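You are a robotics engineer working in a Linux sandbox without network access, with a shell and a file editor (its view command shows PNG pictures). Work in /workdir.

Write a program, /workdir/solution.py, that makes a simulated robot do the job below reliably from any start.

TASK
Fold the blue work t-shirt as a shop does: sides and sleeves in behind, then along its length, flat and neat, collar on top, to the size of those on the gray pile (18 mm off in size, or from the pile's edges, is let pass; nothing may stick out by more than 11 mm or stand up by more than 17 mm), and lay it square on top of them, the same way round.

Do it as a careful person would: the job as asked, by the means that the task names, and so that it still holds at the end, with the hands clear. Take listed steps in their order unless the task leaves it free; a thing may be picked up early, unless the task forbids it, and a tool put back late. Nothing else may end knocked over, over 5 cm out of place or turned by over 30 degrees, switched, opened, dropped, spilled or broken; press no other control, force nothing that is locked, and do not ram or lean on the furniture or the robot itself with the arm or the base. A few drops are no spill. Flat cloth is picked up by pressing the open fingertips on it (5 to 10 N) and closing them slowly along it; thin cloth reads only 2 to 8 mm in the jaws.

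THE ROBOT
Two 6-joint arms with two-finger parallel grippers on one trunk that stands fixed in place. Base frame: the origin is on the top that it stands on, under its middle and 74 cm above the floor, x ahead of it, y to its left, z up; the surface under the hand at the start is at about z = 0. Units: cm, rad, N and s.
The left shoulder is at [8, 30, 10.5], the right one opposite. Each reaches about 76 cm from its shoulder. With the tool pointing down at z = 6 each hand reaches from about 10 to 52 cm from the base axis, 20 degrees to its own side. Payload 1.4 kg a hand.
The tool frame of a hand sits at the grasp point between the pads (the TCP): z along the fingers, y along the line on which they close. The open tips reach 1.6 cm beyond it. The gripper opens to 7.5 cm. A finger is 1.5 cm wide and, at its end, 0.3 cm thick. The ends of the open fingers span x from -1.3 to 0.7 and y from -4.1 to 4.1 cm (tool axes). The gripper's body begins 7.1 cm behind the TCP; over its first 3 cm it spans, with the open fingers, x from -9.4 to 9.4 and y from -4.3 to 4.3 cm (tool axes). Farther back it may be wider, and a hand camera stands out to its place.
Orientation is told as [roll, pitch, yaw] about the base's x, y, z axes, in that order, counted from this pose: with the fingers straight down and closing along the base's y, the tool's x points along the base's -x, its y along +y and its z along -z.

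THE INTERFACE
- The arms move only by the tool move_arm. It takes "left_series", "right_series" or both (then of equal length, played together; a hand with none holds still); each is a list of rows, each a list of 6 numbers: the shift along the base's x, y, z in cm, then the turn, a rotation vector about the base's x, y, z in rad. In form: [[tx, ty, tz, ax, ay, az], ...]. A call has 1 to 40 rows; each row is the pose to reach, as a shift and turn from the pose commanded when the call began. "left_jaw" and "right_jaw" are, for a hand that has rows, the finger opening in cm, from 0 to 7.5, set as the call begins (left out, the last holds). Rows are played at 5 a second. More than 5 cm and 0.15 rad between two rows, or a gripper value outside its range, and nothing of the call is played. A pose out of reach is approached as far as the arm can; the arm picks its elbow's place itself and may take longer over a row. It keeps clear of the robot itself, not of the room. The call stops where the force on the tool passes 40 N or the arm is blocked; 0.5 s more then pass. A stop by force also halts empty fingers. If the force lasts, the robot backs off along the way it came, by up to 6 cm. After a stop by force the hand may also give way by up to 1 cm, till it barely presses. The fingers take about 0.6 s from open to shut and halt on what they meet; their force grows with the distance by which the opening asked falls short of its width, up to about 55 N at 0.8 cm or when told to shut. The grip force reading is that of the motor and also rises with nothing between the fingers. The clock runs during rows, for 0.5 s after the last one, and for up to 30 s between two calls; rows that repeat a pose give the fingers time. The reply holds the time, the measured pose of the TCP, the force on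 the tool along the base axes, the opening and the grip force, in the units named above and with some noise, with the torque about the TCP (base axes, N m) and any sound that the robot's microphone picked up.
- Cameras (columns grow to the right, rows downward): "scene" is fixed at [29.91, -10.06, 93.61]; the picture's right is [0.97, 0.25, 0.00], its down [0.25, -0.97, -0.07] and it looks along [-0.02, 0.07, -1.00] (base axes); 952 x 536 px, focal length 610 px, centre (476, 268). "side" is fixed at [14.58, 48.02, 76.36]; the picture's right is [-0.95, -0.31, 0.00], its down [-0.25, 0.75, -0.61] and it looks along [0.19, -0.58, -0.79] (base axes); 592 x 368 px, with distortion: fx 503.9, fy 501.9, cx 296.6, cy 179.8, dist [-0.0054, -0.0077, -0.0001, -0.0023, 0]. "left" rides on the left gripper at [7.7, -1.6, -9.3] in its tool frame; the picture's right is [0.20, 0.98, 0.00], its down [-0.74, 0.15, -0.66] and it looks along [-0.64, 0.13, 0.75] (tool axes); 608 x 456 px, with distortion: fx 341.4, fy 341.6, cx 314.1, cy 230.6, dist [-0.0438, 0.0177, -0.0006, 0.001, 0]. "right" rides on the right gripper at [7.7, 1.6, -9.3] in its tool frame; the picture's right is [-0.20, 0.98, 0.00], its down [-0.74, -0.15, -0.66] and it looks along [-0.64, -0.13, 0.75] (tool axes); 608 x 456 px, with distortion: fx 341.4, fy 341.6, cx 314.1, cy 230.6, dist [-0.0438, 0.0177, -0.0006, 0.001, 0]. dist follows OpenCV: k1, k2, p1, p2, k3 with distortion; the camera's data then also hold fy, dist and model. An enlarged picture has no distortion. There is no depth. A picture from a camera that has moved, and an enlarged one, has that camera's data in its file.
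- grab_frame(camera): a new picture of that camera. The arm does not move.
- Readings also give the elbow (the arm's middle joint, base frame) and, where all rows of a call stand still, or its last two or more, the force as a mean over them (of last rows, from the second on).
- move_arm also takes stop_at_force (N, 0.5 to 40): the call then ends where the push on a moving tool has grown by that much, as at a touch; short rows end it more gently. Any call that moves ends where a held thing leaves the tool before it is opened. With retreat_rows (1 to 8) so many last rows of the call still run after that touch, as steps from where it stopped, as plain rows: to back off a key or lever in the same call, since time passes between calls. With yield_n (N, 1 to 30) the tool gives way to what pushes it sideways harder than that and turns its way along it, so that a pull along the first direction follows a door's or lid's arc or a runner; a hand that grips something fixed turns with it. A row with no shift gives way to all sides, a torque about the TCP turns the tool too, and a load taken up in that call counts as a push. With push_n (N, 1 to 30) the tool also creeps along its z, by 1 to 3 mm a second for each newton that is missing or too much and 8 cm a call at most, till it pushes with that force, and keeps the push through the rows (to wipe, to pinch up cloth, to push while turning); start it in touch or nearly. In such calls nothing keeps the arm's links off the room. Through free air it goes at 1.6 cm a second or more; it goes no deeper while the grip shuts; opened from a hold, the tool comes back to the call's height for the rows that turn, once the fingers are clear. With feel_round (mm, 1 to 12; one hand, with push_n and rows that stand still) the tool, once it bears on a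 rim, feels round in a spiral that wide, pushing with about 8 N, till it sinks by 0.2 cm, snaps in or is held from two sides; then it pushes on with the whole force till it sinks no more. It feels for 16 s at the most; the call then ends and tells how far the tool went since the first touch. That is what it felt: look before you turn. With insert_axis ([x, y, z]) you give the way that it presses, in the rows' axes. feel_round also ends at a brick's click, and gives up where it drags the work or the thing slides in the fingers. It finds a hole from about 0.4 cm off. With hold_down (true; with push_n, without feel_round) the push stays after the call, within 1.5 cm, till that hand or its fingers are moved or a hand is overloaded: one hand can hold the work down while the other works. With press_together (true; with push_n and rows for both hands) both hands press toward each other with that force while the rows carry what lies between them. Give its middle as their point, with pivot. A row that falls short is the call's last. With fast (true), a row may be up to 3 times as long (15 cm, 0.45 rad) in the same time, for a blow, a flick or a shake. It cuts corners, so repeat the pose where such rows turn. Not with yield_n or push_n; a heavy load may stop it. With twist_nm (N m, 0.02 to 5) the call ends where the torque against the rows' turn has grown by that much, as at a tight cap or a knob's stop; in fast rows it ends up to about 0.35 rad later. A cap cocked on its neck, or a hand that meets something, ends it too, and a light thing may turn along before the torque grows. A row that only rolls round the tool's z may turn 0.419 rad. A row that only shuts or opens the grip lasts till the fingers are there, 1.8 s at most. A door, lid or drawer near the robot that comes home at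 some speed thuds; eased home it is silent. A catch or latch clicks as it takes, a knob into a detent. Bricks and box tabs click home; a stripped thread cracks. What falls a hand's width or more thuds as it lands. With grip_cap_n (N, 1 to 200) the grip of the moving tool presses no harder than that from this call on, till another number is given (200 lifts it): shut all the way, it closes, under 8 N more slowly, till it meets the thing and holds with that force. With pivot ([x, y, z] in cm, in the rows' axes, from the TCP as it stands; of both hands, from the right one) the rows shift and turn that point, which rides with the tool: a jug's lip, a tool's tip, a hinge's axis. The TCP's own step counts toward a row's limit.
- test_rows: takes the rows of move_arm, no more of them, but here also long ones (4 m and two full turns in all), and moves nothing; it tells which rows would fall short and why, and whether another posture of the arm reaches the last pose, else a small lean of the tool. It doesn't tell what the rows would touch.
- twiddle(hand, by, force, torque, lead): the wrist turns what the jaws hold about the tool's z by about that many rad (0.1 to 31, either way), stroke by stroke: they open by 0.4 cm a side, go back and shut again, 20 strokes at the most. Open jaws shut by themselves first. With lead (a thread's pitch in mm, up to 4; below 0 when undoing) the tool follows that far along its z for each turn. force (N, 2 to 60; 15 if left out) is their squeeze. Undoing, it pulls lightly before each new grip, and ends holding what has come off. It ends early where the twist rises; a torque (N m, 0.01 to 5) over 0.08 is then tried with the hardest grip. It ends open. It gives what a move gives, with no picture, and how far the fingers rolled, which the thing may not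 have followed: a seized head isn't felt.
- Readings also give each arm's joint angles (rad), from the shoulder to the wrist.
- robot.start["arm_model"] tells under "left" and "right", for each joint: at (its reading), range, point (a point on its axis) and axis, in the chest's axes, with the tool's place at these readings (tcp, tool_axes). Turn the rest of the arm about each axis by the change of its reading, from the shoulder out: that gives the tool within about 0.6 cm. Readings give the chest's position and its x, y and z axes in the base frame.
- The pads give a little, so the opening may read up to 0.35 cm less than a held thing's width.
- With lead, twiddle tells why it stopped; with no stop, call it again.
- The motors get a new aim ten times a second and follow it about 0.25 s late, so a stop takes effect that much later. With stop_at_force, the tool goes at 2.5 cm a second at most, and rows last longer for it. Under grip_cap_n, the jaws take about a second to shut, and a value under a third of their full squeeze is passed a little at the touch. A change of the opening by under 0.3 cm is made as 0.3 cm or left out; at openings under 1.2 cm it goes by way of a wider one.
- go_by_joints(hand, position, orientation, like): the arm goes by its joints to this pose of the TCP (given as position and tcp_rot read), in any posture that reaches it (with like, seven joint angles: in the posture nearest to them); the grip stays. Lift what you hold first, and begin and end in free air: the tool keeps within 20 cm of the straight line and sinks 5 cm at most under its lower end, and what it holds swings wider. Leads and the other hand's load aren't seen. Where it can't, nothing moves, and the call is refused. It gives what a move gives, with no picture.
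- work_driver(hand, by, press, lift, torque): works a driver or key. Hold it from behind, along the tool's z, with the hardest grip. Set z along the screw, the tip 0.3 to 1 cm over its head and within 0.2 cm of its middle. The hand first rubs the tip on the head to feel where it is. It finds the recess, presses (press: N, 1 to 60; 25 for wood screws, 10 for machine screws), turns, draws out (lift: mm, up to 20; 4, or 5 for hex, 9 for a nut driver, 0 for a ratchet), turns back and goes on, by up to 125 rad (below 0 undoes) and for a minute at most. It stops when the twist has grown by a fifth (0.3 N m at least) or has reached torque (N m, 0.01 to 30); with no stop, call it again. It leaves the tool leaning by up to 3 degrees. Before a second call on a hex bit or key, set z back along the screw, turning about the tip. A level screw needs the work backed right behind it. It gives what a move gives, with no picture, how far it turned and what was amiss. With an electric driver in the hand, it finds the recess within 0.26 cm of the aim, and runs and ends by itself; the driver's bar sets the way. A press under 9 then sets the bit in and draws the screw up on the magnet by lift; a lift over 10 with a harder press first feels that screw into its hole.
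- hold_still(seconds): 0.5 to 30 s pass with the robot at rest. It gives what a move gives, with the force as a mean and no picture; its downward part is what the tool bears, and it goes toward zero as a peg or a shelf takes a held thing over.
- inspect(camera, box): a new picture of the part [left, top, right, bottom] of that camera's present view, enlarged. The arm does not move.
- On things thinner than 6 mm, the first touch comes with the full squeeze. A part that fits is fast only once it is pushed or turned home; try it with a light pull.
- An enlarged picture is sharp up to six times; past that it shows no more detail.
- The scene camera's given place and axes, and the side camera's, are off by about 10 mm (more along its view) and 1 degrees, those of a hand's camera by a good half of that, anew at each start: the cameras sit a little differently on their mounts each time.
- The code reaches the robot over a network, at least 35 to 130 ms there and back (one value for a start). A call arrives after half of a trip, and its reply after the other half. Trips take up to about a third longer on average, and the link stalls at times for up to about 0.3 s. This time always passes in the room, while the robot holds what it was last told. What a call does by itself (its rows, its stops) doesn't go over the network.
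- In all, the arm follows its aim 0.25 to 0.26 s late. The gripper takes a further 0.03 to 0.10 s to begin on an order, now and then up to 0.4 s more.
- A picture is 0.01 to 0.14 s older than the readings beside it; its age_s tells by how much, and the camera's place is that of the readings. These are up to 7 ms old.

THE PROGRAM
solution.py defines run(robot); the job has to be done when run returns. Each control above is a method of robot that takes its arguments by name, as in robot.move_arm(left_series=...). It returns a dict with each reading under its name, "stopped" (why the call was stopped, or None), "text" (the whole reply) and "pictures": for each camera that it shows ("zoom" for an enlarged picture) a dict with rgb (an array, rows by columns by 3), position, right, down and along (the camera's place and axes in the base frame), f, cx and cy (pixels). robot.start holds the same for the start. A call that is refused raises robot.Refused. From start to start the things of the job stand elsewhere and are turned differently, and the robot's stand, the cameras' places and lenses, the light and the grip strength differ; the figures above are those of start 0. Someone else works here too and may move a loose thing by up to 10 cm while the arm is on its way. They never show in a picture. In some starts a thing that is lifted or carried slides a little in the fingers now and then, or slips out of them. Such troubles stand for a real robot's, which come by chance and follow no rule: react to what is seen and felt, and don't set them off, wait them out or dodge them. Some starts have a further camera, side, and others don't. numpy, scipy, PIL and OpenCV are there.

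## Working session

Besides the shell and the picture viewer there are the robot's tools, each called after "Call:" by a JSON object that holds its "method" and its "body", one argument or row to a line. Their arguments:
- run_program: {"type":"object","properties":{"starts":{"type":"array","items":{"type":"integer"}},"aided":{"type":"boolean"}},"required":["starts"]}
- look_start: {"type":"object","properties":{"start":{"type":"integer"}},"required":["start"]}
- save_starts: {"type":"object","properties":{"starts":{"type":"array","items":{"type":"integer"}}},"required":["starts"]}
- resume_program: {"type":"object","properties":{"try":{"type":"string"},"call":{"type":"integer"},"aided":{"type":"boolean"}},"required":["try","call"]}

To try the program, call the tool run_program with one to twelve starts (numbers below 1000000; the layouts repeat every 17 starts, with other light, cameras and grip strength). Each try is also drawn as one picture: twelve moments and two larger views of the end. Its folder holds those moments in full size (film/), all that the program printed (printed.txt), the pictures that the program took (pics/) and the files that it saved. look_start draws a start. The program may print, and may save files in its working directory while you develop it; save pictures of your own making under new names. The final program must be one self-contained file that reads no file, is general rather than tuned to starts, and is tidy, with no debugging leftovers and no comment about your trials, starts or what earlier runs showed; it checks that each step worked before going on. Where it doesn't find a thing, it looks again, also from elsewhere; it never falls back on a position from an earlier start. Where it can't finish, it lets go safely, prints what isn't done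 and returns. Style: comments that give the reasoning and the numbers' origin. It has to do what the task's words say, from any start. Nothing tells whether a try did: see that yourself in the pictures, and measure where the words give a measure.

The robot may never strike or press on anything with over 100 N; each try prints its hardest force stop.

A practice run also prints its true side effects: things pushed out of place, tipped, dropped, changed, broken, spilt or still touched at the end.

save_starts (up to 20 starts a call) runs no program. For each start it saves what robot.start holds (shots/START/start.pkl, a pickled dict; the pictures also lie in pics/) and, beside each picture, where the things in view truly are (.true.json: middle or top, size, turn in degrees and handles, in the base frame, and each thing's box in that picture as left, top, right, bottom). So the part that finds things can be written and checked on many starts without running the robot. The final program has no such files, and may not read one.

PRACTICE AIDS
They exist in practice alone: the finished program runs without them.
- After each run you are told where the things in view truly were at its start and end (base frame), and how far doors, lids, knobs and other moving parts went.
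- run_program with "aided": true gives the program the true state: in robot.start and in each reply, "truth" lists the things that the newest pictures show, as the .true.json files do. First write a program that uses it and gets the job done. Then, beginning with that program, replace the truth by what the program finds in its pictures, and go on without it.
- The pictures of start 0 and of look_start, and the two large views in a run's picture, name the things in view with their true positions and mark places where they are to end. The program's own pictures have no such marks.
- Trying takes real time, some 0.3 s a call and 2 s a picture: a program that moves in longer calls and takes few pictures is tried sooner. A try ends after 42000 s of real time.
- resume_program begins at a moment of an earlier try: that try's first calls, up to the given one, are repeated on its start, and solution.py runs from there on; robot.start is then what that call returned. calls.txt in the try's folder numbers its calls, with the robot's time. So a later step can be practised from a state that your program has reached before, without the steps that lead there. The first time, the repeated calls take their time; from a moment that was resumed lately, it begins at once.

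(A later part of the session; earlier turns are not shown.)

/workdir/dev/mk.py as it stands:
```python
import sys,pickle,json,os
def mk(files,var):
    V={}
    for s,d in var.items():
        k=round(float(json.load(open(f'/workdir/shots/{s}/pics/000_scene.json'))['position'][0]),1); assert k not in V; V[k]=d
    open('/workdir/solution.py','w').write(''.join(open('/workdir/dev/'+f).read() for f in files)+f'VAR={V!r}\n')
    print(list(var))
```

View /tmp/a.png

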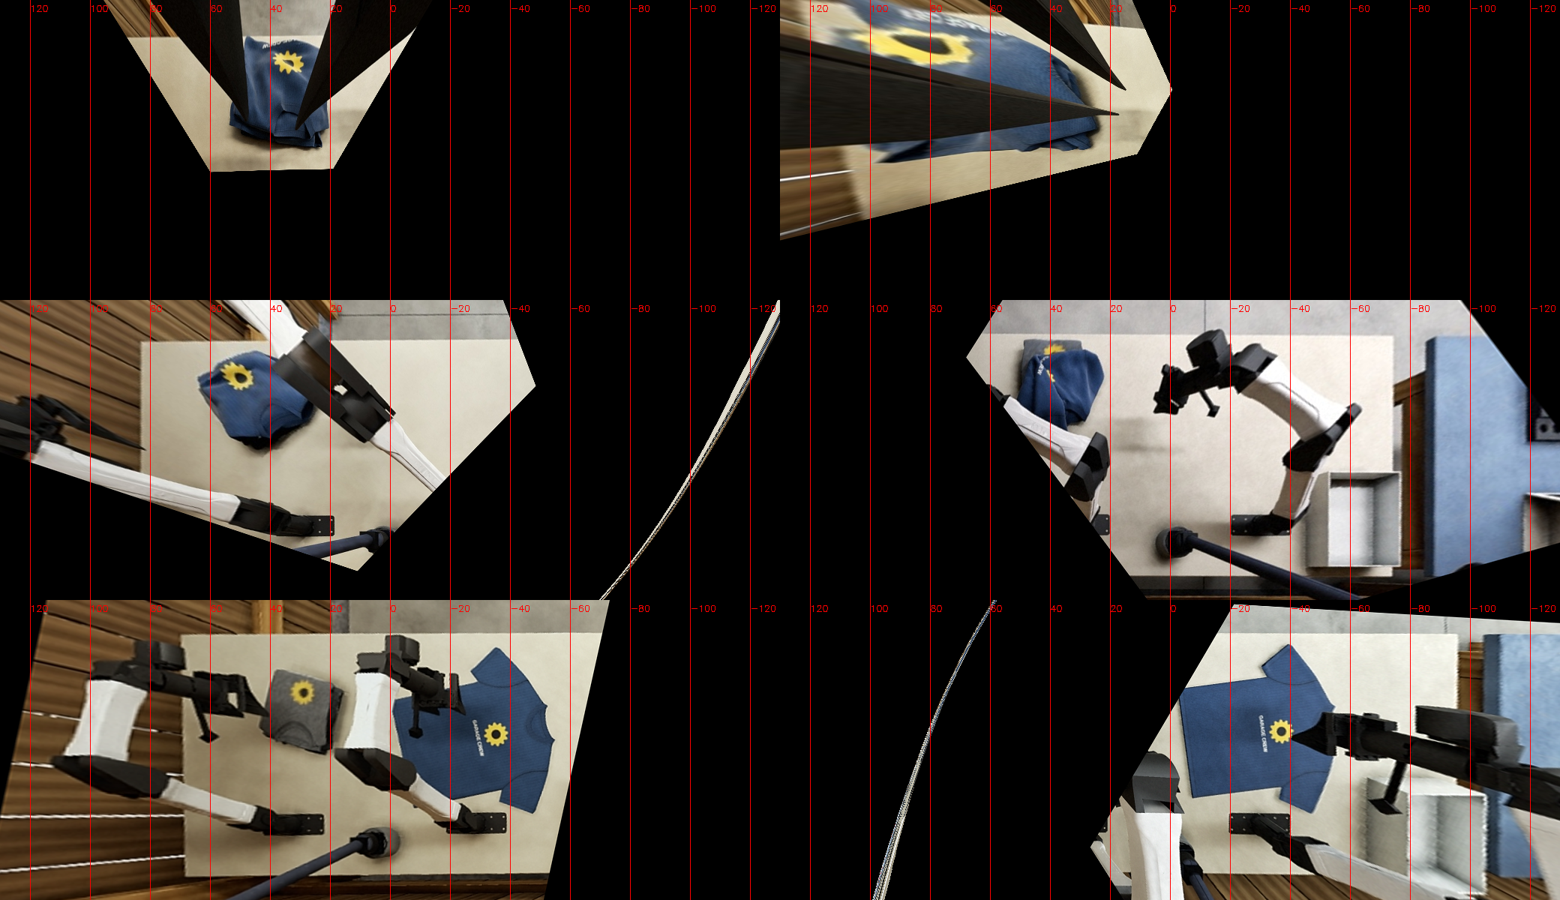

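```bash
cd /workdir; ls; ls dev runs; wc -l dev/*.py; cat dev/base2.py
```

```text
dev
pics
runs
shots
solution.py
start0
dev:
base0.py
base1.py
base2.py
e1.py
e2.py
e3.py
e4.py
fake.py
kin.py
mk.py
mont.py
pinchlog.py
pnp.py
top.py
vis0.py

runs:
002_start0
003_start1
003_start14
003_start15
003_start2
003_start6
003_start9
004_start0
004_start1
004_start11
004_start12
004_start13
004_start16
004_start19
004_start2
004_start4
004_start5
004_start7
004_start8
005_start0
005_start1
005_start10
005_start12
005_start13
005_start16
005_start2
005_start4
005_start5
005_start7
005_start8
005_start9
  104 dev/base0.py
  143 dev/base1.py
  178 dev/base2.py
   28 dev/e1.py
   19 dev/e2.py
   77 dev/e3.py
  107 dev/e4.py
   28 dev/fake.py
   35 dev/kin.py
    7 dev/mk.py
   14 dev/mont.py
   14 dev/pinchlog.py
   51 dev/pnp.py
   13 dev/top.py
   21 dev/vis0.py
  839 total
import time, json, pickle
import numpy as np, cv2
from scipy.spatial.transform import Rotation as Rot
DOWN=np.diag([-1.,1,-1])
HANDS=('left','right')
BASE={'left':np.array([6.,30.]),'right':np.array([6.,-30.])}
TIP=1.7
rad=np.radians
np.set_printoptions(suppress=True,precision=2,linewidth=200)
def log(*a):
    with open('log.txt','a') as f: print(*a,file=f)
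def unit(a): return np.array([np.cos(a),np.sin(a)])
def heading(d): return np.arctan2(d[1],d[0])
def wrap(a): return (a+np.pi)%(2*np.pi)-np.pi
def tool(s):
    """state x,y,z (finger tips), yaw, a (lean along closing), b (lean along ridge) -> tcp, R"""
    s=np.asarray(s,float)
    (cy,ca,cb),(sy,sa,sb)=np.moveaxis(np.cos(s[...,3:]),-1,0),np.moveaxis(np.sin(s[...,3:]),-1,0)
    ridge=np.stack([cy,sy,0*cy],-1); y=np.stack([-sy*ca,cy*ca,sa],-1); dn=np.stack([-sy*sa,cy*sa,-ca],-1)
    z=dn*cb[...,None]+ridge*sb[...,None]; x=dn*sb[...,None]-ridge*cb[...,None]
    return s[...,:3]-TIP*z,np.stack([x,y,z],-1)
BALLS=np.array([[4.4*-1,0,-16.5],[-4.4,0,-12],[-5.5,0,-8.6],[-1.5,0,-8.6],[8.2,0,-10.2],[3.5,0,-11],[-1.5,0,-3.8],[0,0,-.3]])
RADII=np.array([4.5,4.5,4.5,4.5,4.5,4.5,4.5,4,4.3,4.3,2.2,1.8,2.8,1.8,4.3])
def arm(h,s,balls=False):
    p,R=tool(s)
    W=p-R@np.array([4.4,0,16.5])
    dx,dy=W[...,0]-BASE[h][0],W[...,1]-BASE[h][1]; r=np.hypot(dx,dy); c,n=dx/r,dy/r
    def loc(v): return c*v[...,0]+n*v[...,1],c*v[...,1]-n*v[...,0],v[...,2]
    zx,zy,zz=loc(R[...,2]); side=np.arcsin(np.clip(zy,-1,1)); pit=np.arctan2(zx,-zz)
    roll=np.arctan2(loc(R[...,0])[1],loc(R[...,1])[1])
    u=r-2-7.4*np.sin(pit); v=W[...,2]-10.5+7.4*np.cos(pit)
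    D=np.hypot(u,v); a,b=26.4,25.22; Dc=np.minimum(D,a+b-1e-6)
    q1=np.arctan2(u,v)-np.arccos(np.clip((a*a+Dc*Dc-b*b)/(2*a*Dc),-1,1))
    q2=np.pi-np.arccos(np.clip((a*a+b*b-Dc*Dc)/(2*a*b),-1,1))+0.2403
    q3=np.pi-pit-q1-q2
    ex=6+c*(2+a*np.sin(q1)+np.minimum(0,-6*np.cos(q1+q2)))
    cam=p[...,2]+R[...,2,:]@BALLS[4]-np.minimum(np.asarray(s)[...,2],6)
    M=np.array([(a+b-D)/10,q1+1.53,3.05-q2,1.535-abs(q3),1.53-abs(side),2.055-abs(roll),(ex+5.5)/20,(r-10)/20,(cam-2.5)/10])
    if balls==2: return M
    if not balls: return M.min(0)
    def at(rr,z): return np.stack([6+c*(2+rr),BASE[h][1]+n*(2+rr),10.5+z],-1)
    E=at(a*np.sin(q1),a*np.cos(q1)); J=at(u,v); E2=at(a*np.sin(q1)-6*np.cos(q1+q2),a*np.cos(q1)+6*np.sin(q1+q2))
    B=np.concatenate([np.stack([at(.7*a*np.sin(q1),.7*a*np.cos(q1)),E,.75*E2+.25*J,.5*E2+.5*J,.25*E2+.75*J,J],-2),p[...,None,:]+BALLS@np.swapaxes(R,-1,-2),at(r-2+7.3*np.cos(pit),W[...,2]-10.5+7.3*np.sin(pit))[...,None,:]],-2)
    pole=(np.hypot(B[...,0],B[...,1])-RADII).min(-1)-3
    return np.minimum(M.min(0),pole/20),B
def margin(h,s): return arm(h,s)
def gap(B1,B2):
    d=(B1*B1).sum(-1)[...,:,None]+(B2*B2).sum(-1)[...,None,:]-2*B1@np.swapaxes(B2,-1,-2)
    return (np.sqrt(np.maximum(d,0))-RADII-RADII[:,None]).min((-1,-2))
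GA=GB=rad(np.arange(-66,67,6.))
def plan(h,path,first=None,last=None,wa=1.,wb=1.,twist=30.,a0=0.,other=None):
    """path rows x,y,z,yaw -> rows with leans"""
    path=np.asarray(path,float); n=len(path)
    S=np.zeros((n,len(GA),len(GB),6)); S[...,:4]=path[:,None,None,:4]; S[...,4]=GA[:,None]; S[...,5]=GB
    m,B=arm(h,S,True)
    if other is not None: m=np.minimum(m,gap(B,other[:,None,None])/40)
    short=np.maximum(0.05-m,0)
    cost=wa*(S[...,4]-np.reshape(a0,(-1,1,1)))**2+wb*S[...,5]**2+300*short+3*(short>0)
    for i,e in ((0,first),(-1,last)):
        if e is not None:
            for k in (0,1):
                if e[k] is not None: cost[i]+=(3e4 if i==0 else 300)*(S[i,...,4+k]-e[k])**2
    moves=[(i,j) for i in(-1,0,1) for j in(-1,0,1)]
    acc=cost[0]; back=[]
    for t in range(1,n):
        pad=np.pad(acc,1,constant_values=1e9)
        o=np.array([pad[1+i:1+i+len(GA),1+j:1+j+len(GB)]+0.01*abs(i)+0.01*twist*abs(j) for i,j in moves])
        back.append(o.argmin(0)); acc=o.min(0)+cost[t]
    i,j=np.unravel_index(acc.argmin(),acc.shape); L=[(GA[i],GB[j])]
    for bk in back[::-1]:
        di,dj=moves[bk[i,j]]; i+=di; j+=dj; L.append((GA[i],GB[j]))
    L=np.array(L[::-1])
    if n>2: L[1:-1]=(L[:-2]+2*L[1:-1]+L[2:])/4
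    return np.c_[path[:,:4],L]
def plan2(rows,first,**kw):
    """rows (n,2,5): x,y,z,yaw,wished lean"""
    S=[plan(h,rows[:,i],first[i],a0=rows[:,i,4],**kw) for i,h in enumerate(HANDS)]
    for i in (0,1,0):
        B=[arm(h,s,True)[1] for h,s in zip(HANDS,S)]
        if gap(*B).min()>1.5: break
        S[i]=plan(HANDS[i],rows[:,i],first[i],a0=rows[:,i,4],other=B[1-i],**kw)
    return np.stack(S,1)
def quality(S):
    (m1,B1),(m2,B2)=[arm(h,S[:,i],True) for i,h in enumerate(HANDS)]; g=gap(B1,B2)
    return f'L {m1.min():.2f}@{m1.argmin()}:{arm("left",S[m1.argmin(),0],2).argmin()} R {m2.min():.2f}@{m2.argmin()}:{arm("right",S[m2.argmin(),1],2).argmin()} gap {g.min():.1f}@{g.argmin()} n {len(S)}'
def line(way,step=2.5,turn=0.085,ease=True):
    """way: (k, hands, 4+) waypoints -> rows, evenly paced, eased at both ends"""
    way=np.asarray(way,float)
    d=np.diff(way,axis=0); seg=np.maximum(np.linalg.norm(d[...,:3],axis=-1)/step,np.linalg.norm(d[...,3:],axis=-1)/turn).max(1)+1e-6
    s=np.r_[0,np.cumsum(seg)]
    n=int(np.ceil(s[-1]))+(2 if ease else 0); w=np.ones(n)
    if ease and n>=4: w[[0,-1]]=1/3; w[[1,-2]]=2/3
    t=np.r_[0,np.cumsum(w)]/w.sum()*s[-1]
    f=way.reshape(len(way),-1)
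    return np.stack([np.interp(t,s,c) for c in f.T],1).reshape((n+1,)+way.shape[1:])
def legal(rows):
    """split rows (n,hands,6) that step too far"""
    p,R=tool(rows); ang=np.arccos(np.clip(((R[1:]*R[:-1]).sum((-1,-2))-1)/2,-1,1))
    k=np.ceil(np.maximum(np.linalg.norm(np.diff(p,axis=0),axis=-1)/4.8,ang/.143).max(1)+1e-9).astype(int)
    return np.concatenate([np.linspace(a,b,n+1)[1:] for a,b,n in zip(rows[:-1],rows[1:],k)])
class Arms:
    def __init__(s,robot):
        s.r=robot; s.last=robot.start
        s.cmd={h:s.state(h) for h in HANDS}
        s.t0=time.time(); s.n=0; s.truth=robot.start.get('truth')
    def state(s,h):
        M=Rot.from_euler('xyz',s.last[h+'_tcp_rot'])
        return np.r_[np.array(s.last[h+'_position'])+TIP*M.apply([0,0,-1]),M.as_euler('ZXY')*[1,1,-1]]
    def show(s,tag,hands=HANDS):
        o=s.last
        log(f"[{s.n}] {tag} t={o['t']:.1f} real={time.time()-s.t0:.0f} stopped={o['stopped']}")
        for h in hands:
            x=s.state(h); e=x-s.cmd[h]
            log('    ',h,x[:3],np.degrees(x[3:]).round(),'err',e[:3],np.degrees(wrap(e[3:])).round(1),'F',o[h+'_ft_force'],'w',o[h+'_gripper_width'],'g',o[h+'_grasp_force'])
        extra=[l for l in o['text'].split('\n') if not l.startswith(('left','right','t:','chest'))]
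        if extra: log('     TEXT',extra)
    def follow(s,hs,rows,jaw={},tag='',**kw):
        """rows (n,hands,6), the first of which is replaced by the present command"""
        rows=np.array(rows,float); rows[0]=[s.cmd[h] for h in hs]; rows=legal(rows)
        full=np.stack([rows[:,hs.index(h)] if h in hs else np.tile(s.cmd[h],(len(rows),1)) for h in HANDS],1)
        q=quality(full)
        if ' -' in q: log('   !!',tag,q)
        for i in range(0,len(rows),40):
            a=dict(kw)
            for j,h in enumerate(hs):
                p0,R0=tool(s.cmd[h]); p,R=tool(rows[i:i+40,j])
                a[h+'_series']=np.c_[p-p0,Rot.from_matrix(R@R0.T).as_rotvec()].round(5).tolist()
                if h in jaw and i==0: a[h+'_jaw']=jaw[h]
            s.last=s.r.move_arm(**a); s.n+=1
            for j,h in enumerate(hs): s.cmd[h]=rows[i:i+40,j][-1].copy()
            s.show(tag,hs); bad=False
            for h in hs:
                x=s.state(h)
                if s.last['stopped'] or np.linalg.norm((x-s.cmd[h])[:2])>2.5: log('   !! resync',h); x[3]=s.cmd[h][3]+wrap(x[3]-s.cmd[h][3]); s.cmd[h]=x; bad=True
            if bad: break
        return s.last
    def go(s,way,step=4.4,turn=0.135,**kw):
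        hs=list(way); k=max(len(v) for v in way.values())
        W=np.array([[s.cmd[h] for h in hs]]+[[way[h][min(i,len(way[h])-1)] for h in hs] for i in range(k)])
        return s.follow(hs,line(W,step,turn,ease=False),**kw)
    def travel(s,goal,z=8,**kw):
        """back along the fingers, up, over, down with leans planned"""
        hs=[h for h in HANDS if h in goal]; W=[]
        for h in hs:
            a,b=s.cmd[h].copy(),np.array(goal[h],float); a1=a.copy()
            if a[2]<z: a1[:3]-=3*tool(a)[1][:,2]
            a2,b2=a1.copy(),b.copy(); a2[2]=max(a1[2],z); b2[2]=max(b[2],z); m=(a2+b2)/2; m[2]=b2[2]; W.append([a,a1,a2,m,b2,b])
        rows=line(np.swapaxes(W,0,1),4.2,0.09,ease=False)
        full={h:rows[:,hs.index(h)] if h in hs else np.tile(s.cmd[h],(len(rows),1)) for h in HANDS}
        for h in hs:
            o=HANDS[h=='left']; m,B=arm(h,full[h],True); O=arm(o,full[o],True)[1]
            if m.min()<.03 or gap(B,O).min()<1:
                full[h][1:-1]=plan(h,full[h],first=full[h][0,4:],last=full[h][-1,4:],wa=.05,wb=.05,twist=1,other=O)[1:-1]
        s.follow(hs,np.stack([full[h] for h in hs],1),**kw)
    def stay(s,hands,n,**kw):
        return s.follow(list(hands),[[s.cmd[h] for h in hands]]*(n+1),**kw)
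    def snap(s,tag,*cams):
        out={}
        for c in cams:
            try: o=s.r.grab_frame(camera=c)
            except s.r.Refused as e: continue
            s.n+=1; out[c]=o['pictures'][c]
            if o.get('truth') and any('blue' in t['name'] for t in o['truth']): s.truth=o['truth']
            for t in o.get('truth') or []:
                if 'gray' in t['name'] and t['centre'][2]>2: s.pile=(t['centre'],t['yaw'])
            if out[c] is not None:
                cv2.imwrite(f'{tag}_{c}.jpg',out[c]['rgb'][...,::-1],[1,95])
                json.dump({**{k:np.asarray(v).tolist() for k,v in out[c].items() if k!='rgb'},'truth':o.get('truth'),'read':{k:v for k,v in o.items() if k.startswith(('left','right'))}},open(f'{tag}_{c}.json','w'))
        if s.truth: log('  TRUTH',tag,s.n,json.dumps([{k:v for k,v in t.items() if k not in('box','name')} for t in s.truth if 'blue' in t['name']][0])); log('  PILE',getattr(s,'pile',None))
        return out
def blue(truth): return [t for t in truth if 'blue' in t['name']][0]
def shirt_frame(truth):
    c=np.array(blue(truth)['own_corners'])[:,:2]
    hem=(c[0]+c[1])/2; u=(c[0]-c[1]);u/=np.linalg.norm(u); v=np.array([u[1],-u[0]])
    return hem,u,v
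def pile_frame(truth):
    t=max([t for t in truth if 'gray' in t['name']],key=lambda t:t['centre'][2])
    a=rad(t['yaw']-90); return np.array(t['centre'][:2]),np.array([np.cos(a),np.sin(a)]),a
```

```bash
cd /workdir; cat dev/e4.py; cat /tmp/mk.py; cat dev/fake.py; cat dev/top.py dev/mont.py dev/vis0.py
```

```text
def pinch(A,tag,hs,S0,opening,floor,force=8.5):
    up=S0.copy(); up[:,2]=floor+3
    A.travel(dict(zip(hs,up)),z=floor+4,jaw={h:opening for h in hs},tag=tag+' above')
    dn=S0.copy(); dn[:,2]=floor-.7
    A.go({h:[d] for h,d in zip(hs,dn)},step=1.7,tag=tag+' touch')
    for i,h in enumerate(hs):
        x=A.state(h); dn[i,2]=x[2]-force*np.linalg.norm(x[:2]-BASE[h])/225
    A.go({h:[d] for h,d in zip(hs,dn)},tag=tag+' press')
    A.snap(tag+'0',*hs)
    A.stay(hs,1,jaw={h:0 for h in hs},tag=tag+' close')
    if max(A.last[h+'_gripper_width'] for h in hs)>1.6: A.stay(hs,2,tag=tag+' close2')
    A.snap(tag+'1',*hs)
def grip_leans(hs,row):
    c=[]; B=[]
    for h,x in zip(hs,row):
        m,b=arm(h,[[np.r_[x[:2],x[2]+dz,x[3],0,g] for g in GB] for dz in (0,3)],True); c.append(GB**2+300*np.maximum(.04-m.min(0),0)); B.append(b)
    if len(hs)==1: return [GB[c[0].argmin()]]
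    t=c[0][:,None]+c[1]+5*np.maximum(1.2-gap(B[0][:,:,None],B[1][:,None]).min(0),0)
    return GB[list(np.unravel_index(t.argmin(),t.shape))]
def prepare(hs,legs,step=2.2,**kw):
    rows=[line(l,step) for l in legs]; allr=np.concatenate([rows[0]]+[r[1:] for r in rows[1:]])
    b=grip_leans(hs,allr[0])
    S=plan2(allr,first=[(0,x) for x in b],**kw) if len(hs)==2 else plan(hs[0],allr[:,0],first=(0,b[0]),a0=allr[:,0,4],**kw)[:,None]
    k=np.r_[0,np.cumsum([len(r)-1 for r in rows])]
    if len(hs)==2: log('  PLAN',quality(S),np.degrees(S[k,:,4:]).round().astype(int).tolist())
    return [S[a:b+1] for a,b in zip(k[:-1],k[1:])]
def carry(A,tag,hs,legs,opening,floor=.3,cams=('scene','side')):
    hs=list(hs); pinch(A,tag,hs,legs[0][0],opening,floor)
    for j,S in enumerate(legs):
        A.follow(hs,S,tag=f'{tag} leg{j}')
        A.snap(f'{tag}{j+2}',*cams)
def side_fold(A,tag,hem,u,v,sg,V,drag,tilt):
    yaw=heading(u); g=[hem+sg*u*V['half'][0]+v*V['hemv'],hem+sg*u*V['half'][1]+v*44.8]; span=np.linalg.norm(g[0]-g[1])
    yw=[yaw-np.pi/2,yaw+np.pi/2]
    def wp(l,r,t):
        d=np.array(r)-l; lose=span-np.sqrt(span**2-d@d)
        return [np.r_[g[0]-sg*u*l[0]+v*lose,l[1],yw[0],-sg*t],np.r_[g[1]-sg*u*r[0],r[1],yw[1],sg*t]]
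    R=np.array([(0,.4),(1.5,6),(5,12),(10,16.5),(15,17.3),(14,15.5),(7,12),(2,7),(-1.5,2.8),(-drag[1],1.5)])
    L=np.array([(0,.4),(1,3.5),(3,6.5),(6,8.5),(10,9),(9,5.5),(5,4.5),(1.5,3.2),(-1.5,2),(-drag[0],1.5)])
    if V['high']: L=np.array([(0,.4),(1.5,6),(5,12),(10,15),(14,14),(13,8),(7,4.8),(2,3.2),(-1.5,2),(-drag[0],1.5)])
    for Q,d in zip((L,R),drag): Q[5:-1,0]-=max(d-3,0)*np.array([.1,.35,.65,.9])
    T=rad(tilt)*np.array([0,0,0,.2,.5,.7,1,1,1,1])
    W=np.array([wp(*x) for x in zip(L,R,T)])
    carry(A,tag,HANDS,prepare(HANDS,[W[:5],W[4:]]),V['open'])
    A.stay(HANDS,1,jaw={h:3.5 for h in HANDS},tag=tag+' open')
def bezier(p0,h0,p1,h1,n=14,k=.4):
    d=np.linalg.norm(p1-p0)*k; C=np.array([p0,p0+d*unit(h0),p1-d*unit(h1),p1]); t=np.linspace(0,1,n)[:,None]
    P=(1-t)**3*C[0]+3*t*(1-t)**2*C[1]+3*t*t*(1-t)*C[2]+t**3*C[3]; D=(1-t)**2*(C[1]-C[0])+2*t*(1-t)*(C[2]-C[1])+t*t*(C[3]-C[2])
    return P,np.unwrap(np.arctan2(D[:,1],D[:,0]))
def run(robot):
    A=Arms(robot); key=round(float(robot.start['pictures']['scene']['position'][0]),1)
    V=dict(half=(10.2,10.5),hemv=2.,high=False,open=2.6,mode='T',first=-1,drag=((3,3),(3,3)),uh=3,tilt=30,w=8.4,open2=4.5,off=(10,50),arc=0,reach=66,iron=False); V.update(VAR.get(key,{})); log(V)
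    hem,u,v=shirt_frame(A.truth); pc,pd,pa=pile_frame(A.truth); sg=V['first']; ALL=('scene','side','left','right')
    dr=np.array(V['drag'][0],float); dr[int(sg<0)]+=np.clip(43*(heading(u)-rad(V['uh'])),0,5 if sg<0 else 14)
    side_fold(A,'a',hem,u,v,sg,V,dr,V['tilt'])
    A.snap('a9','scene','side')
    c=np.array(blue(A.truth)['own_corners'])[:,:2]; p,q=(c[1],c[2]) if sg>0 else (c[0],c[3])
    a=heading(q-p)+sg*np.arctan2(27.5-18.23,38.65); v=unit(a); u=np.array([-v[1],v[0]]); hem=p+sg*18.23*u
    side_fold(A,'b',hem,u,v,-sg,V,V['drag'][1],V['tilt'])
    A.travel({'left':[24,27,8,rad(-20),0,0],'right':[38,-40,8,rad(60),0,0]},z=8,tag='b park'); A.snap('b9','scene','side')
    t=blue(A.truth); c=np.array(t['own_corners'])[:,:2]; C=np.array(t['corners'])[:,:2]; neck=np.array(t['neck'][:2])
    hem=C[np.argsort(C@v)[:2]].mean(0); a=heading(neck-hem); v=unit(a); u=np.array([-v[1],v[0]])
    mid=neck-23.7*v; f0=heading(-v); w=V['w']; off=rad(V['off']); diag=np.arctan2(w,11.5); LQ=20
    rise=[np.r_[mid+v*k*V['arc']/15,z,f0] for k,z in [(0,.5),(1,6),(4,13),(9,20),(15,24.5)]]
    goal=pc+pd*10.9+w*unit(pa+np.pi/2)
    if V['mode']=='T':
        def both(c):
            r=unit(c[3]-np.pi/2); return [np.r_[c[:2]-w*r,c[2],c[3]-np.pi/2+off[0],0],np.r_[c[:2]+w*r,c[2],c[3]-np.pi/2+off[1],0]]
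        def at(s): return goal-s*unit(pull),pull-2*np.arctan(np.tan(df/2)*np.exp(s/LQ))-diag
        for df in rad(np.arange(0,41,2.)):
            pull=pa+diag+df
            for d in np.arange(3,35.):
                g,f1=at(d)
                if np.linalg.norm(g+2*w*unit(f1-np.pi/2)-BASE['right'])<V['reach']: break
            if np.linalg.norm(g-22*unit(f1)-BASE['left'])>21.5 and (g-22*unit(f1))[0]>23: break
        end=g+w*unit(f1-np.pi/2); log('offset',d,np.degrees([df,pa,f1]),end)
        dn=[np.r_[end-k*unit(f1),z,f1] for k,z in [(22,26.5),(21,22.5),(16,20),(9,15.5),(4,10.5),(0,6.5)]]
        via=.35*rise[-1]+.65*dn[0]; via[0]=max(via[0],33); via[2]=27
        legs=prepare(HANDS,[[both(c) for c in l] for l in (rise[:3],rise[2:],[rise[-1],via,dn[0]],dn[:4],dn[3:])],twist=10)
        carry(A,'c',HANDS,legs,V['open2'],floor=.5,cams=ALL)
        A.stay(['right'],1,jaw={'right':4.5},tag='c open')
        x=A.cmd['right'].copy(); y=x.copy(); y[:3]-=7*tool(x)[1][:,2]; z=y.copy(); z[:2]-=14*unit(heading(x[:2]-BASE['right'])); z[2]=13
        A.go({'right':[y,z]},tag='c away'); A.snap('c9',*ALL)
        W=np.array([np.r_[at(s)[0],6.5 if s else 5.8,at(s)[1]-np.pi/2+off[0],0] for s in np.linspace(d,0,8)])
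        W[:,3]=np.maximum(W[:,3],[heading(p[:2]-BASE['left'])-rad(112) for p in W]); W[0,3]=A.cmd['left'][3]
        A.follow(['left'],plan('left',line(W[:,None],1.6)[:,0],first=A.cmd['left'][4:],twist=10)[:,None],tag='drag')
    else:
        def both(c):
            r=unit(c[3]-np.pi/2); return [np.r_[c[:2]+w*r,c[2],c[3]-np.pi/2-rad(15),0],np.r_[c[:2]-w*r,c[2],c[3]-np.pi/2,0]]
        dn=[np.r_[rise[-1][:2]-v*k,z,f0] for k,z in [(0,24.5),(1.5,22.5),(7,20),(14,14.5),(20,8),(24,3),(26,2)]]
        carry(A,'c',HANDS,prepare(HANDS,[[both(c) for c in l] for l in (rise[:3],rise[2:],dn[:4],dn[3:])],twist=10),V['open2'],floor=.5,cams=ALL)
        A.stay(HANDS,1,jaw={h:4.5 for h in HANDS},tag='c open')
        A.travel({'left':[25,28,10,rad(20),0,0],'right':[30,-40,10,rad(20),0,0]},z=10,tag='c park'); A.snap('c9','scene','side')
        g=dn[-1][:2]+v*1.3-u*w
        P,H=bezier(g-LQ*unit(f0+diag),f0+diag,goal-LQ*unit(pa+diag),pa+diag,k=.3)
        y0=heading(g-BASE['left'])+rad(112)
        W=np.array([np.r_[p+LQ*unit(h),0,y0+h-H[0],0] for p,h in zip(P,H)]); W[:,2]=np.interp(np.linalg.norm(W[:,:2]-pc,axis=1),[18,26],[7.5,4]); W[-1,2]=5.8; W[-2,2]=6.8
        W[:,3]=np.maximum(W[:,3],[heading(p[:2]-BASE['left'])-rad(112) for p in W])
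        W=np.vstack([W[0]*[1,1,.25,1,1],W])[:,None]
        carry(A,'d',['left'],prepare(['left'],[W[:5],W[4:8],W[7:11],W[10:]],twist=10),5.5,floor=.8,cams=('scene','side','left'))
    A.stay(['left'],1,jaw={'left':5},tag='open'); A.snap('d8',*ALL)
    A.travel({'left':np.r_[pc-pd*16,16,pa,0,0],'right':np.r_[42,8,7,rad(75),0,rad(25)]},z=13,jaw={'left':6},tag='view'); A.snap('e0',*ALL)
    if V['iron']:
        for k,p in enumerate([pc+pd*10.5+8.5*unit(pa+np.pi/2),pc+pd*10.5-8.5*unit(pa+np.pi/2)]):
            S=plan('left',[np.r_[p,z,heading(p-BASE['left'])] for z in (10,4)],twist=1000)
            A.travel({'left':S[0]},z=11,tag='iron above',jaw={'left':3}); A.go({'left':[S[1]-[0,0,1.8,0,0,0]]},step=2,tag='iron'); A.stay(['left'],3,tag='iron hold'); A.go({'left':[S[0]]},tag='iron up'); A.snap(f'f{k}','side','right')
    A.travel({'left':[20,58,14,rad(50),0,0]},z=14,tag='park'); A.snap('e1','scene','side','right')
import sys; sys.path.insert(0,'/workdir/dev'); from mk import mk
mk(['base2.py','e4.py'],{
0:dict(iron=True),
1:dict(drag=((3,3),(7,2)),high=True),
2:dict(w=7.2,off=(10,60),first=1,drag=((4,3),(3,4))),
4:dict(w=9.2,off=(10,80),tilt=0),
5:dict(first=1,arc=8,open2=6.,hemv=4.,iron=True),
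7:dict(mode='M',arc=15),
8:dict(high=True,half=(9.8,10.3)),
9:dict(w=9.2,open2=3.5,open=2.),
10:dict(w=7.2,off=(15,65),iron=True,first=1,drag=((4,3),(3,4)),high=True),
12:dict(mode='M',arc=10,w=7.2),
13:dict(off=(10,30),reach=63,open=2.),
16:dict(mode='M',arc=12,w=9.2,high=True)})
# dry run of solution.py against a perfect arm with a made-up cloth state: catches crashes, long rows and reach trouble
import sys,pickle,json,os,copy,numpy as np,importlib.util
from scipy.spatial.transform import Rotation as Rot
class Fake:
    class Refused(Exception): pass
    def __init__(s,n):
        s.start=pickle.load(open(f'/workdir/shots/{n}/start.pkl','rb')); s.start['truth']=json.load(open(f'/workdir/shots/{n}/pics/000_scene.true.json'))['things']+json.load(open(f'/workdir/shots/{n}/pics/000_left.true.json'))['things']; s.o=copy.deepcopy(s.start); s.rel=0
    def move_arm(s,**a):
        o=s.o; n=0; was=o['left_gripper_width']
        for h in ('left','right'):
            if h+'_series' in a:
                r=np.vstack([np.zeros(6),a[h+'_series']]); n=len(r)-1; assert n<=40
                k=3 if a.get('fast') else 1
                assert np.linalg.norm(np.diff(r[:,:3],axis=0),axis=1).max()<5*k
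                Q=Rot.from_rotvec(r[:,3:]); assert (Q[1:]*Q[:-1].inv()).magnitude().max()<.15*k
                o[h+'_position']=list(np.array(o[h+'_position'])+r[-1,:3]); o[h+'_tcp_rot']=list((Q[-1]*Rot.from_euler('xyz',o[h+'_tcp_rot'])).as_euler('xyz'))
                if h+'_jaw' in a: o[h+'_gripper_width']=max(a[h+'_jaw'],.35)
        if was<.5 and o['left_gripper_width']>1 and s.rel<2:
            s.rel+=1; t=o['truth'][0]
            l,r=np.array(o['left_position']),np.array(o['right_position']); v=(r-l)/np.linalg.norm(r-l); u=np.array([-v[1],v[0],0])
            sg=np.sign((r-np.array(t['neck']))@u); hem=l-2*v-sg*9.5*u
            t['own_corners']=[(hem+x*u+y*v).tolist() for x,y in((18.23,0),(-18.23,0),(-27.5,38.65),(27.5,38.65))]; t['neck']=(hem+48.2*v).tolist(); t['corners']=t['own_corners']
        o['t']+=n*.2+.6; return dict(o)
    def grab_frame(s,camera): s.o['t']+=.13; return dict(s.o,pictures={camera:None})
for n in sys.argv[1:]:
    os.makedirs(f'/tmp/f{n}',exist_ok=True); os.chdir(f'/tmp/f{n}'); open('log.txt','w')
    sp=importlib.util.spec_from_file_location('sol','/workdir/solution.py'); m=importlib.util.module_from_spec(sp); sp.loader.exec_module(m)
    import time; t=time.process_time(); f=Fake(n); m.run(f); print(n,'t',round(f.o['t']),'cpu',round(time.process_time()-t,1),*['\n    '+l.strip() for l in open('log.txt') if '!!' in l or l.startswith('offset')])
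# top.py out cols scale x0 x1 y0 y1 z files... : rectified views (up = +x, left = +y)
import sys; sys.path.insert(0,'/workdir/dev')
from vis0 import *
def load2(f):
    d=json.load(open(f[:-4]+'.json')); d={k:(np.array(v) if isinstance(v,list) else v) for k,v in d.items()}
    d['rgb']=np.array(Image.open(f).convert('RGB')); return d
if __name__=='__main__':
    out,cols,s=sys.argv[1],int(sys.argv[2]),float(sys.argv[3]); x0,x1,y0,y1,z=map(float,sys.argv[4:9]); ims=[]
    for f in sys.argv[9:]:
        im=ortho(load2(f),np.zeros(2),np.array([0,-1.]),np.array([1.,0]),(-y1,-y0),(x0,x1),s=s,z=z)
        cv2.putText(im,'/'.join(f.split('/')[-2:])[4:-10],(3,14),0,.5,(255,0,0),1); ims.append(im)
    while len(ims)%cols: ims.append(0*ims[0])
    Image.fromarray(np.vstack([np.hstack(ims[i:i+cols]) for i in range(0,len(ims),cols)])).save(out)
import sys,glob
from PIL import Image, ImageDraw
# usage: mont.py out cols width files...
out,cols,w=sys.argv[1],int(sys.argv[2]),int(sys.argv[3]); fs=sys.argv[4:]
ims=[Image.open(f).convert('RGB') for f in fs]
ims=[i.resize((w,int(i.height*w/i.width)),Image.LANCZOS) for i in ims]
rows=[ims[i:i+cols] for i in range(0,len(ims),cols)]
M=Image.new('RGB',(w*cols,sum(max(i.height for i in r) for r in rows)));y=0;k=0
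for r in rows:
    for j,i in enumerate(r):
        ImageDraw.Draw(i).text((3,3),'/'.join(fs[k].split('/')[-2:])[4:-4],fill=(255,0,0));k+=1
        M.paste(i,(j*w,y))
    y+=max(i.height for i in r)
M.save(out)
import numpy as np, cv2, json, pickle
from PIL import Image
from scipy.spatial.transform import Rotation as Rot
def load(path):
    d=json.load(open(path.replace('.png','.json'))); d={k:(np.array(v) if isinstance(v,list) else v) for k,v in d.items()}
    d['rgb']=np.array(Image.open(path).convert('RGB')); return d
def KR(p):
    K=np.array([[p['f'],0,p['cx']],[0,p.get('fy',p['f']),p['cy']],[0,0,1.]])
    R=Rot.from_matrix(np.array([p['right'],p['down'],p['along']]).T).as_matrix()
    return K,np.array(p.get('dist',np.zeros(5)),float),R,np.array(p['position'],float)
def proj(p,X):
    K,D,R,c=KR(p); Y=(np.asarray(X,float).reshape(-1,3)-c)@R
    x,y=Y[:,0]/Y[:,2],Y[:,1]/Y[:,2]; r=x*x+y*y; k=1+D[0]*r+D[1]*r*r
    xd=x*k+2*D[2]*x*y+D[3]*(r+2*x*x); yd=y*k+D[2]*(r+2*y*y)+2*D[3]*x*y
    o=np.c_[K[0,0]*xd+K[0,2],K[1,1]*yd+K[1,2]]; o[Y[:,2]<=0.1]=-1e4
    return o
def ortho(p,o,u,v,ur,vr,s=10,z=0.3):
    a=np.arange(ur[0],ur[1],1/s); b=np.arange(vr[1],vr[0],-1/s)
    A,B=np.meshgrid(a,b); X=np.zeros(A.shape+(3,)); X[...,:2]=o+A[...,None]*u+B[...,None]*v; X[...,2]=z
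    m=proj(p,X).reshape(A.shape+(2,)).astype(np.float32)
    return cv2.remap(p['rgb'],m[...,0],m[...,1],cv2.INTER_CUBIC)
```

```bash
cd /workdir; ls runs/005_start9 | head -50; tail -30 runs/005_start9/log.txt | cut -c1-250; cat runs/005_start9/printed.txt | tail -20
```

```text
a0_left.jpg
a0_left.json
a0_right.jpg
a0_right.json
a1_left.jpg
a1_left.json
a1_right.jpg
a1_right.json
a2_scene.jpg
a2_scene.json
a2_side.jpg
a2_side.json
a3_scene.jpg
a3_scene.json
a3_side.jpg
a3_side.json
a9_scene.jpg
a9_scene.json
a9_side.jpg
a9_side.json
b0_left.jpg
b0_left.json
b0_right.jpg
b0_right.json
b1_left.jpg
b1_left.json
b1_right.jpg
b1_right.json
b2_scene.jpg
b2_scene.json
b2_side.jpg
b2_side.json
b3_scene.jpg
b3_scene.json
b3_side.jpg
b3_side.json
b9_scene.jpg
b9_scene.json
b9_side.jpg
b9_side.json
c0_left.jpg
c0_left.json
c0_right.jpg
c0_right.json
c1_left.jpg
c1_left.json
c1_right.jpg
c1_right.json
c2_left.jpg
c2_left.json
     left [26.82 -9.74  1.17] [31. -2. 28.] err [-0.11  0.79  1.37] [-1.4 -2.2 -2.2] F [-1.4, 3.7, 4.8] w 3.48 g 0.1
     right [44.03 -4.75  0.73] [72. -1. 27.] err [ 0.05 -1.17  0.93] [-0.3 -0.7 -3. ] F [-0.3, -0.2, 0.8] w 3.54 g 0.0
[38] c press t=50.1 real=1712 stopped=None
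     left [26.89 -9.72  1.16] [31. -2. 28.] err [-0.05  0.81  1.68] [-1.3 -2.3 -2.3] F [-0.1, -1.0, 6.0] w 3.48 g 0.5
     right [44.14 -4.6   0.52] [72. -1. 28.] err [ 0.17 -1.02  1.52] [-0.4 -1.  -2.4] F [2.7, 2.2, 4.9] w 3.54 g 0.2
  TRUTH c0 40 {"centre": [33.8, -9.8, 0.7], "corners": [[53.6, -23.1, 0.1], [36.3, 18.8, 1.3], [17.0, 10.3, 1.2], [16.1, -27.3, 0.3]], "top_z": 2.7, "own_corners": [[30.3, 15.9, 0.3], [23.5, 11.4, 0.4], [16.1, -27.3, 0.3], [39.0, -22.8, 0.1]], "lies_
  PILE ([39.1, 40.1, 3.1], 84.0)
[41] c close t=51.8 real=1788 stopped=None
     left [26.97 -9.54  1.12] [31. -2. 28.] err [0.03 0.98 1.65] [-1.3 -2.  -1.8] F [-0.6, 1.7, 4.6] w 0.2 g 56.2
     right [44.02 -4.36  0.52] [72. -0. 28.] err [ 0.04 -0.78  1.52] [-0.2 -0.4 -1.6] F [-0.9, -0.7, 3.5] w 0.18 g 56.1
  TRUTH c1 43 {"centre": [34.1, -9.6, 0.7], "corners": [[53.8, -22.2, 0.2], [36.5, 18.4, 1.3], [17.2, 9.1, 1.2], [20.8, -27.7, 0.9]], "top_z": 2.7, "own_corners": [[30.7, 15.3, 0.4], [23.7, 10.4, 0.3], [16.2, -25.8, 0.8], [38.9, -22.2, 0.1]], "lies_o
  PILE ([39.1, 40.1, 3.1], 84.0)
[44] c leg0 t=54.7 real=1908 stopped=None
     left [26.78 -9.41 12.55] [ 32. -37.  11.] err [-0.16  1.12 -0.45] [-0.6 -0.7 -1.5] F [0.4, 0.3, -1.2] w 0.2 g 56.0
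     right [43.56 -4.84 13.55] [72.  0. 15.] err [-0.41 -1.26  0.55] [-0.2  0.4 -3.1] F [-4.4, -2.2, -3.5] w 0.18 g 55.9
  TRUTH c2 48 {"centre": [34.7, -7.8, 4.3], "corners": [[53.0, -16.0, 0.6], [39.4, 13.8, 0.2], [20.0, 5.3, 1.2], [28.3, -23.4, 1.1]], "top_z": 14.6, "own_corners": [[34.4, 11.3, 0.4], [26.5, 6.4, 0.3], [16.9, -15.7, 0.3], [38.1, -14.8, 0.1]], "lies_o
  PILE ([39.1, 40.1, 3.1], 84.0)
[49] c leg1 t=57.2 real=1982 stopped=None
     left [26.73 -9.37 24.37] [ 31. -45.   5.] err [-0.21  1.15 -0.13] [-0.7 -1.2 -1.3] F [0.2, 2.9, -3.5] w 0.2 g 55.7
     right [43.52 -4.7  23.62] [ 72. -16.  22.] err [-0.46 -1.12 -0.88] [-0.4 -2.7 -6.6] F [-2.2, -1.8, -3.1] w 0.18 g 56.3
  TRUTH c3 53 {"centre": [34.8, -7.4, 12.7], "corners": [[49.7, -10.5, 6.8], [41.6, 4.8, 1.1], [23.7, -0.8, 4.1], [21.1, -14.6, 7.9]], "top_z": 25.3, "own_corners": [[38.6, 1.8, 0.2], [28.5, -3.2, 3.3], [22.3, -6.8, 8.1], [38.9, -7.8, 5.2]], "lies_op
  PILE ([39.1, 40.1, 3.1], 84.0)
[54] c leg2 t=60.3 real=2062 stopped=None
     left [27.55 11.99 25.85] [-11. -15.  22.] err [  4.39 -34.69  -0.65] [ 78.9 -27.2  53.2] F [1.7, -2.8, 2.4] w 0.2 g 56.2
     right [40.39  4.21 25.2 ] [31.  3. 36.] err [ 20.39 -24.35  -1.3 ] [ 80.8 -39.1  58.8] F [-0.2, -1.5, -0.6] w 0.18 g 56.5
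   !! resync left
   !! resync right
  TRUTH c4 58 {"centre": [33.3, 7.2, 13.8], "corners": [[45.3, 8.9, 2.3], [32.9, 18.1, 5.8], [18.2, 10.6, 9.3], [41.1, -4.8, 7.5]], "top_z": 27.1, "own_corners": [[42.5, 6.9, 0.5], [32.3, 16.4, 4.7], [24.3, 15.9, 9.0], [35.8, 3.8, 6.1]], "lies_open":
  PILE ([39.1, 40.1, 3.1], 84.0)
   !! c leg3 L -0.46@5:3 R -0.60@4:0 gap 0.3@3 n 22
Traceback (most recent call last):
  File "solution.py", line 258, in run
    carry(A,'c',HANDS,legs,V['open2'],floor=.5,cams=ALL)
    ~~~~~^^^^^^^^^^^^^^^^^^^^^^^^^^^^^^^^^^^^^^^^^^^^^^^
  File "solution.py", line 208, in carry
    A.follow(hs,S,tag=f'{tag} leg{j}')
    ~~~~~~~~^^^^^^^^^^^^^^^^^^^^^^^^^^
  File "solution.py", line 129, in follow
    s.last=s.r.move_arm(**a); s.n+=1
           ~~~~~~~~~~~~^^^^^
Refused: row 1 steps farther than a row can; nothing moved
```

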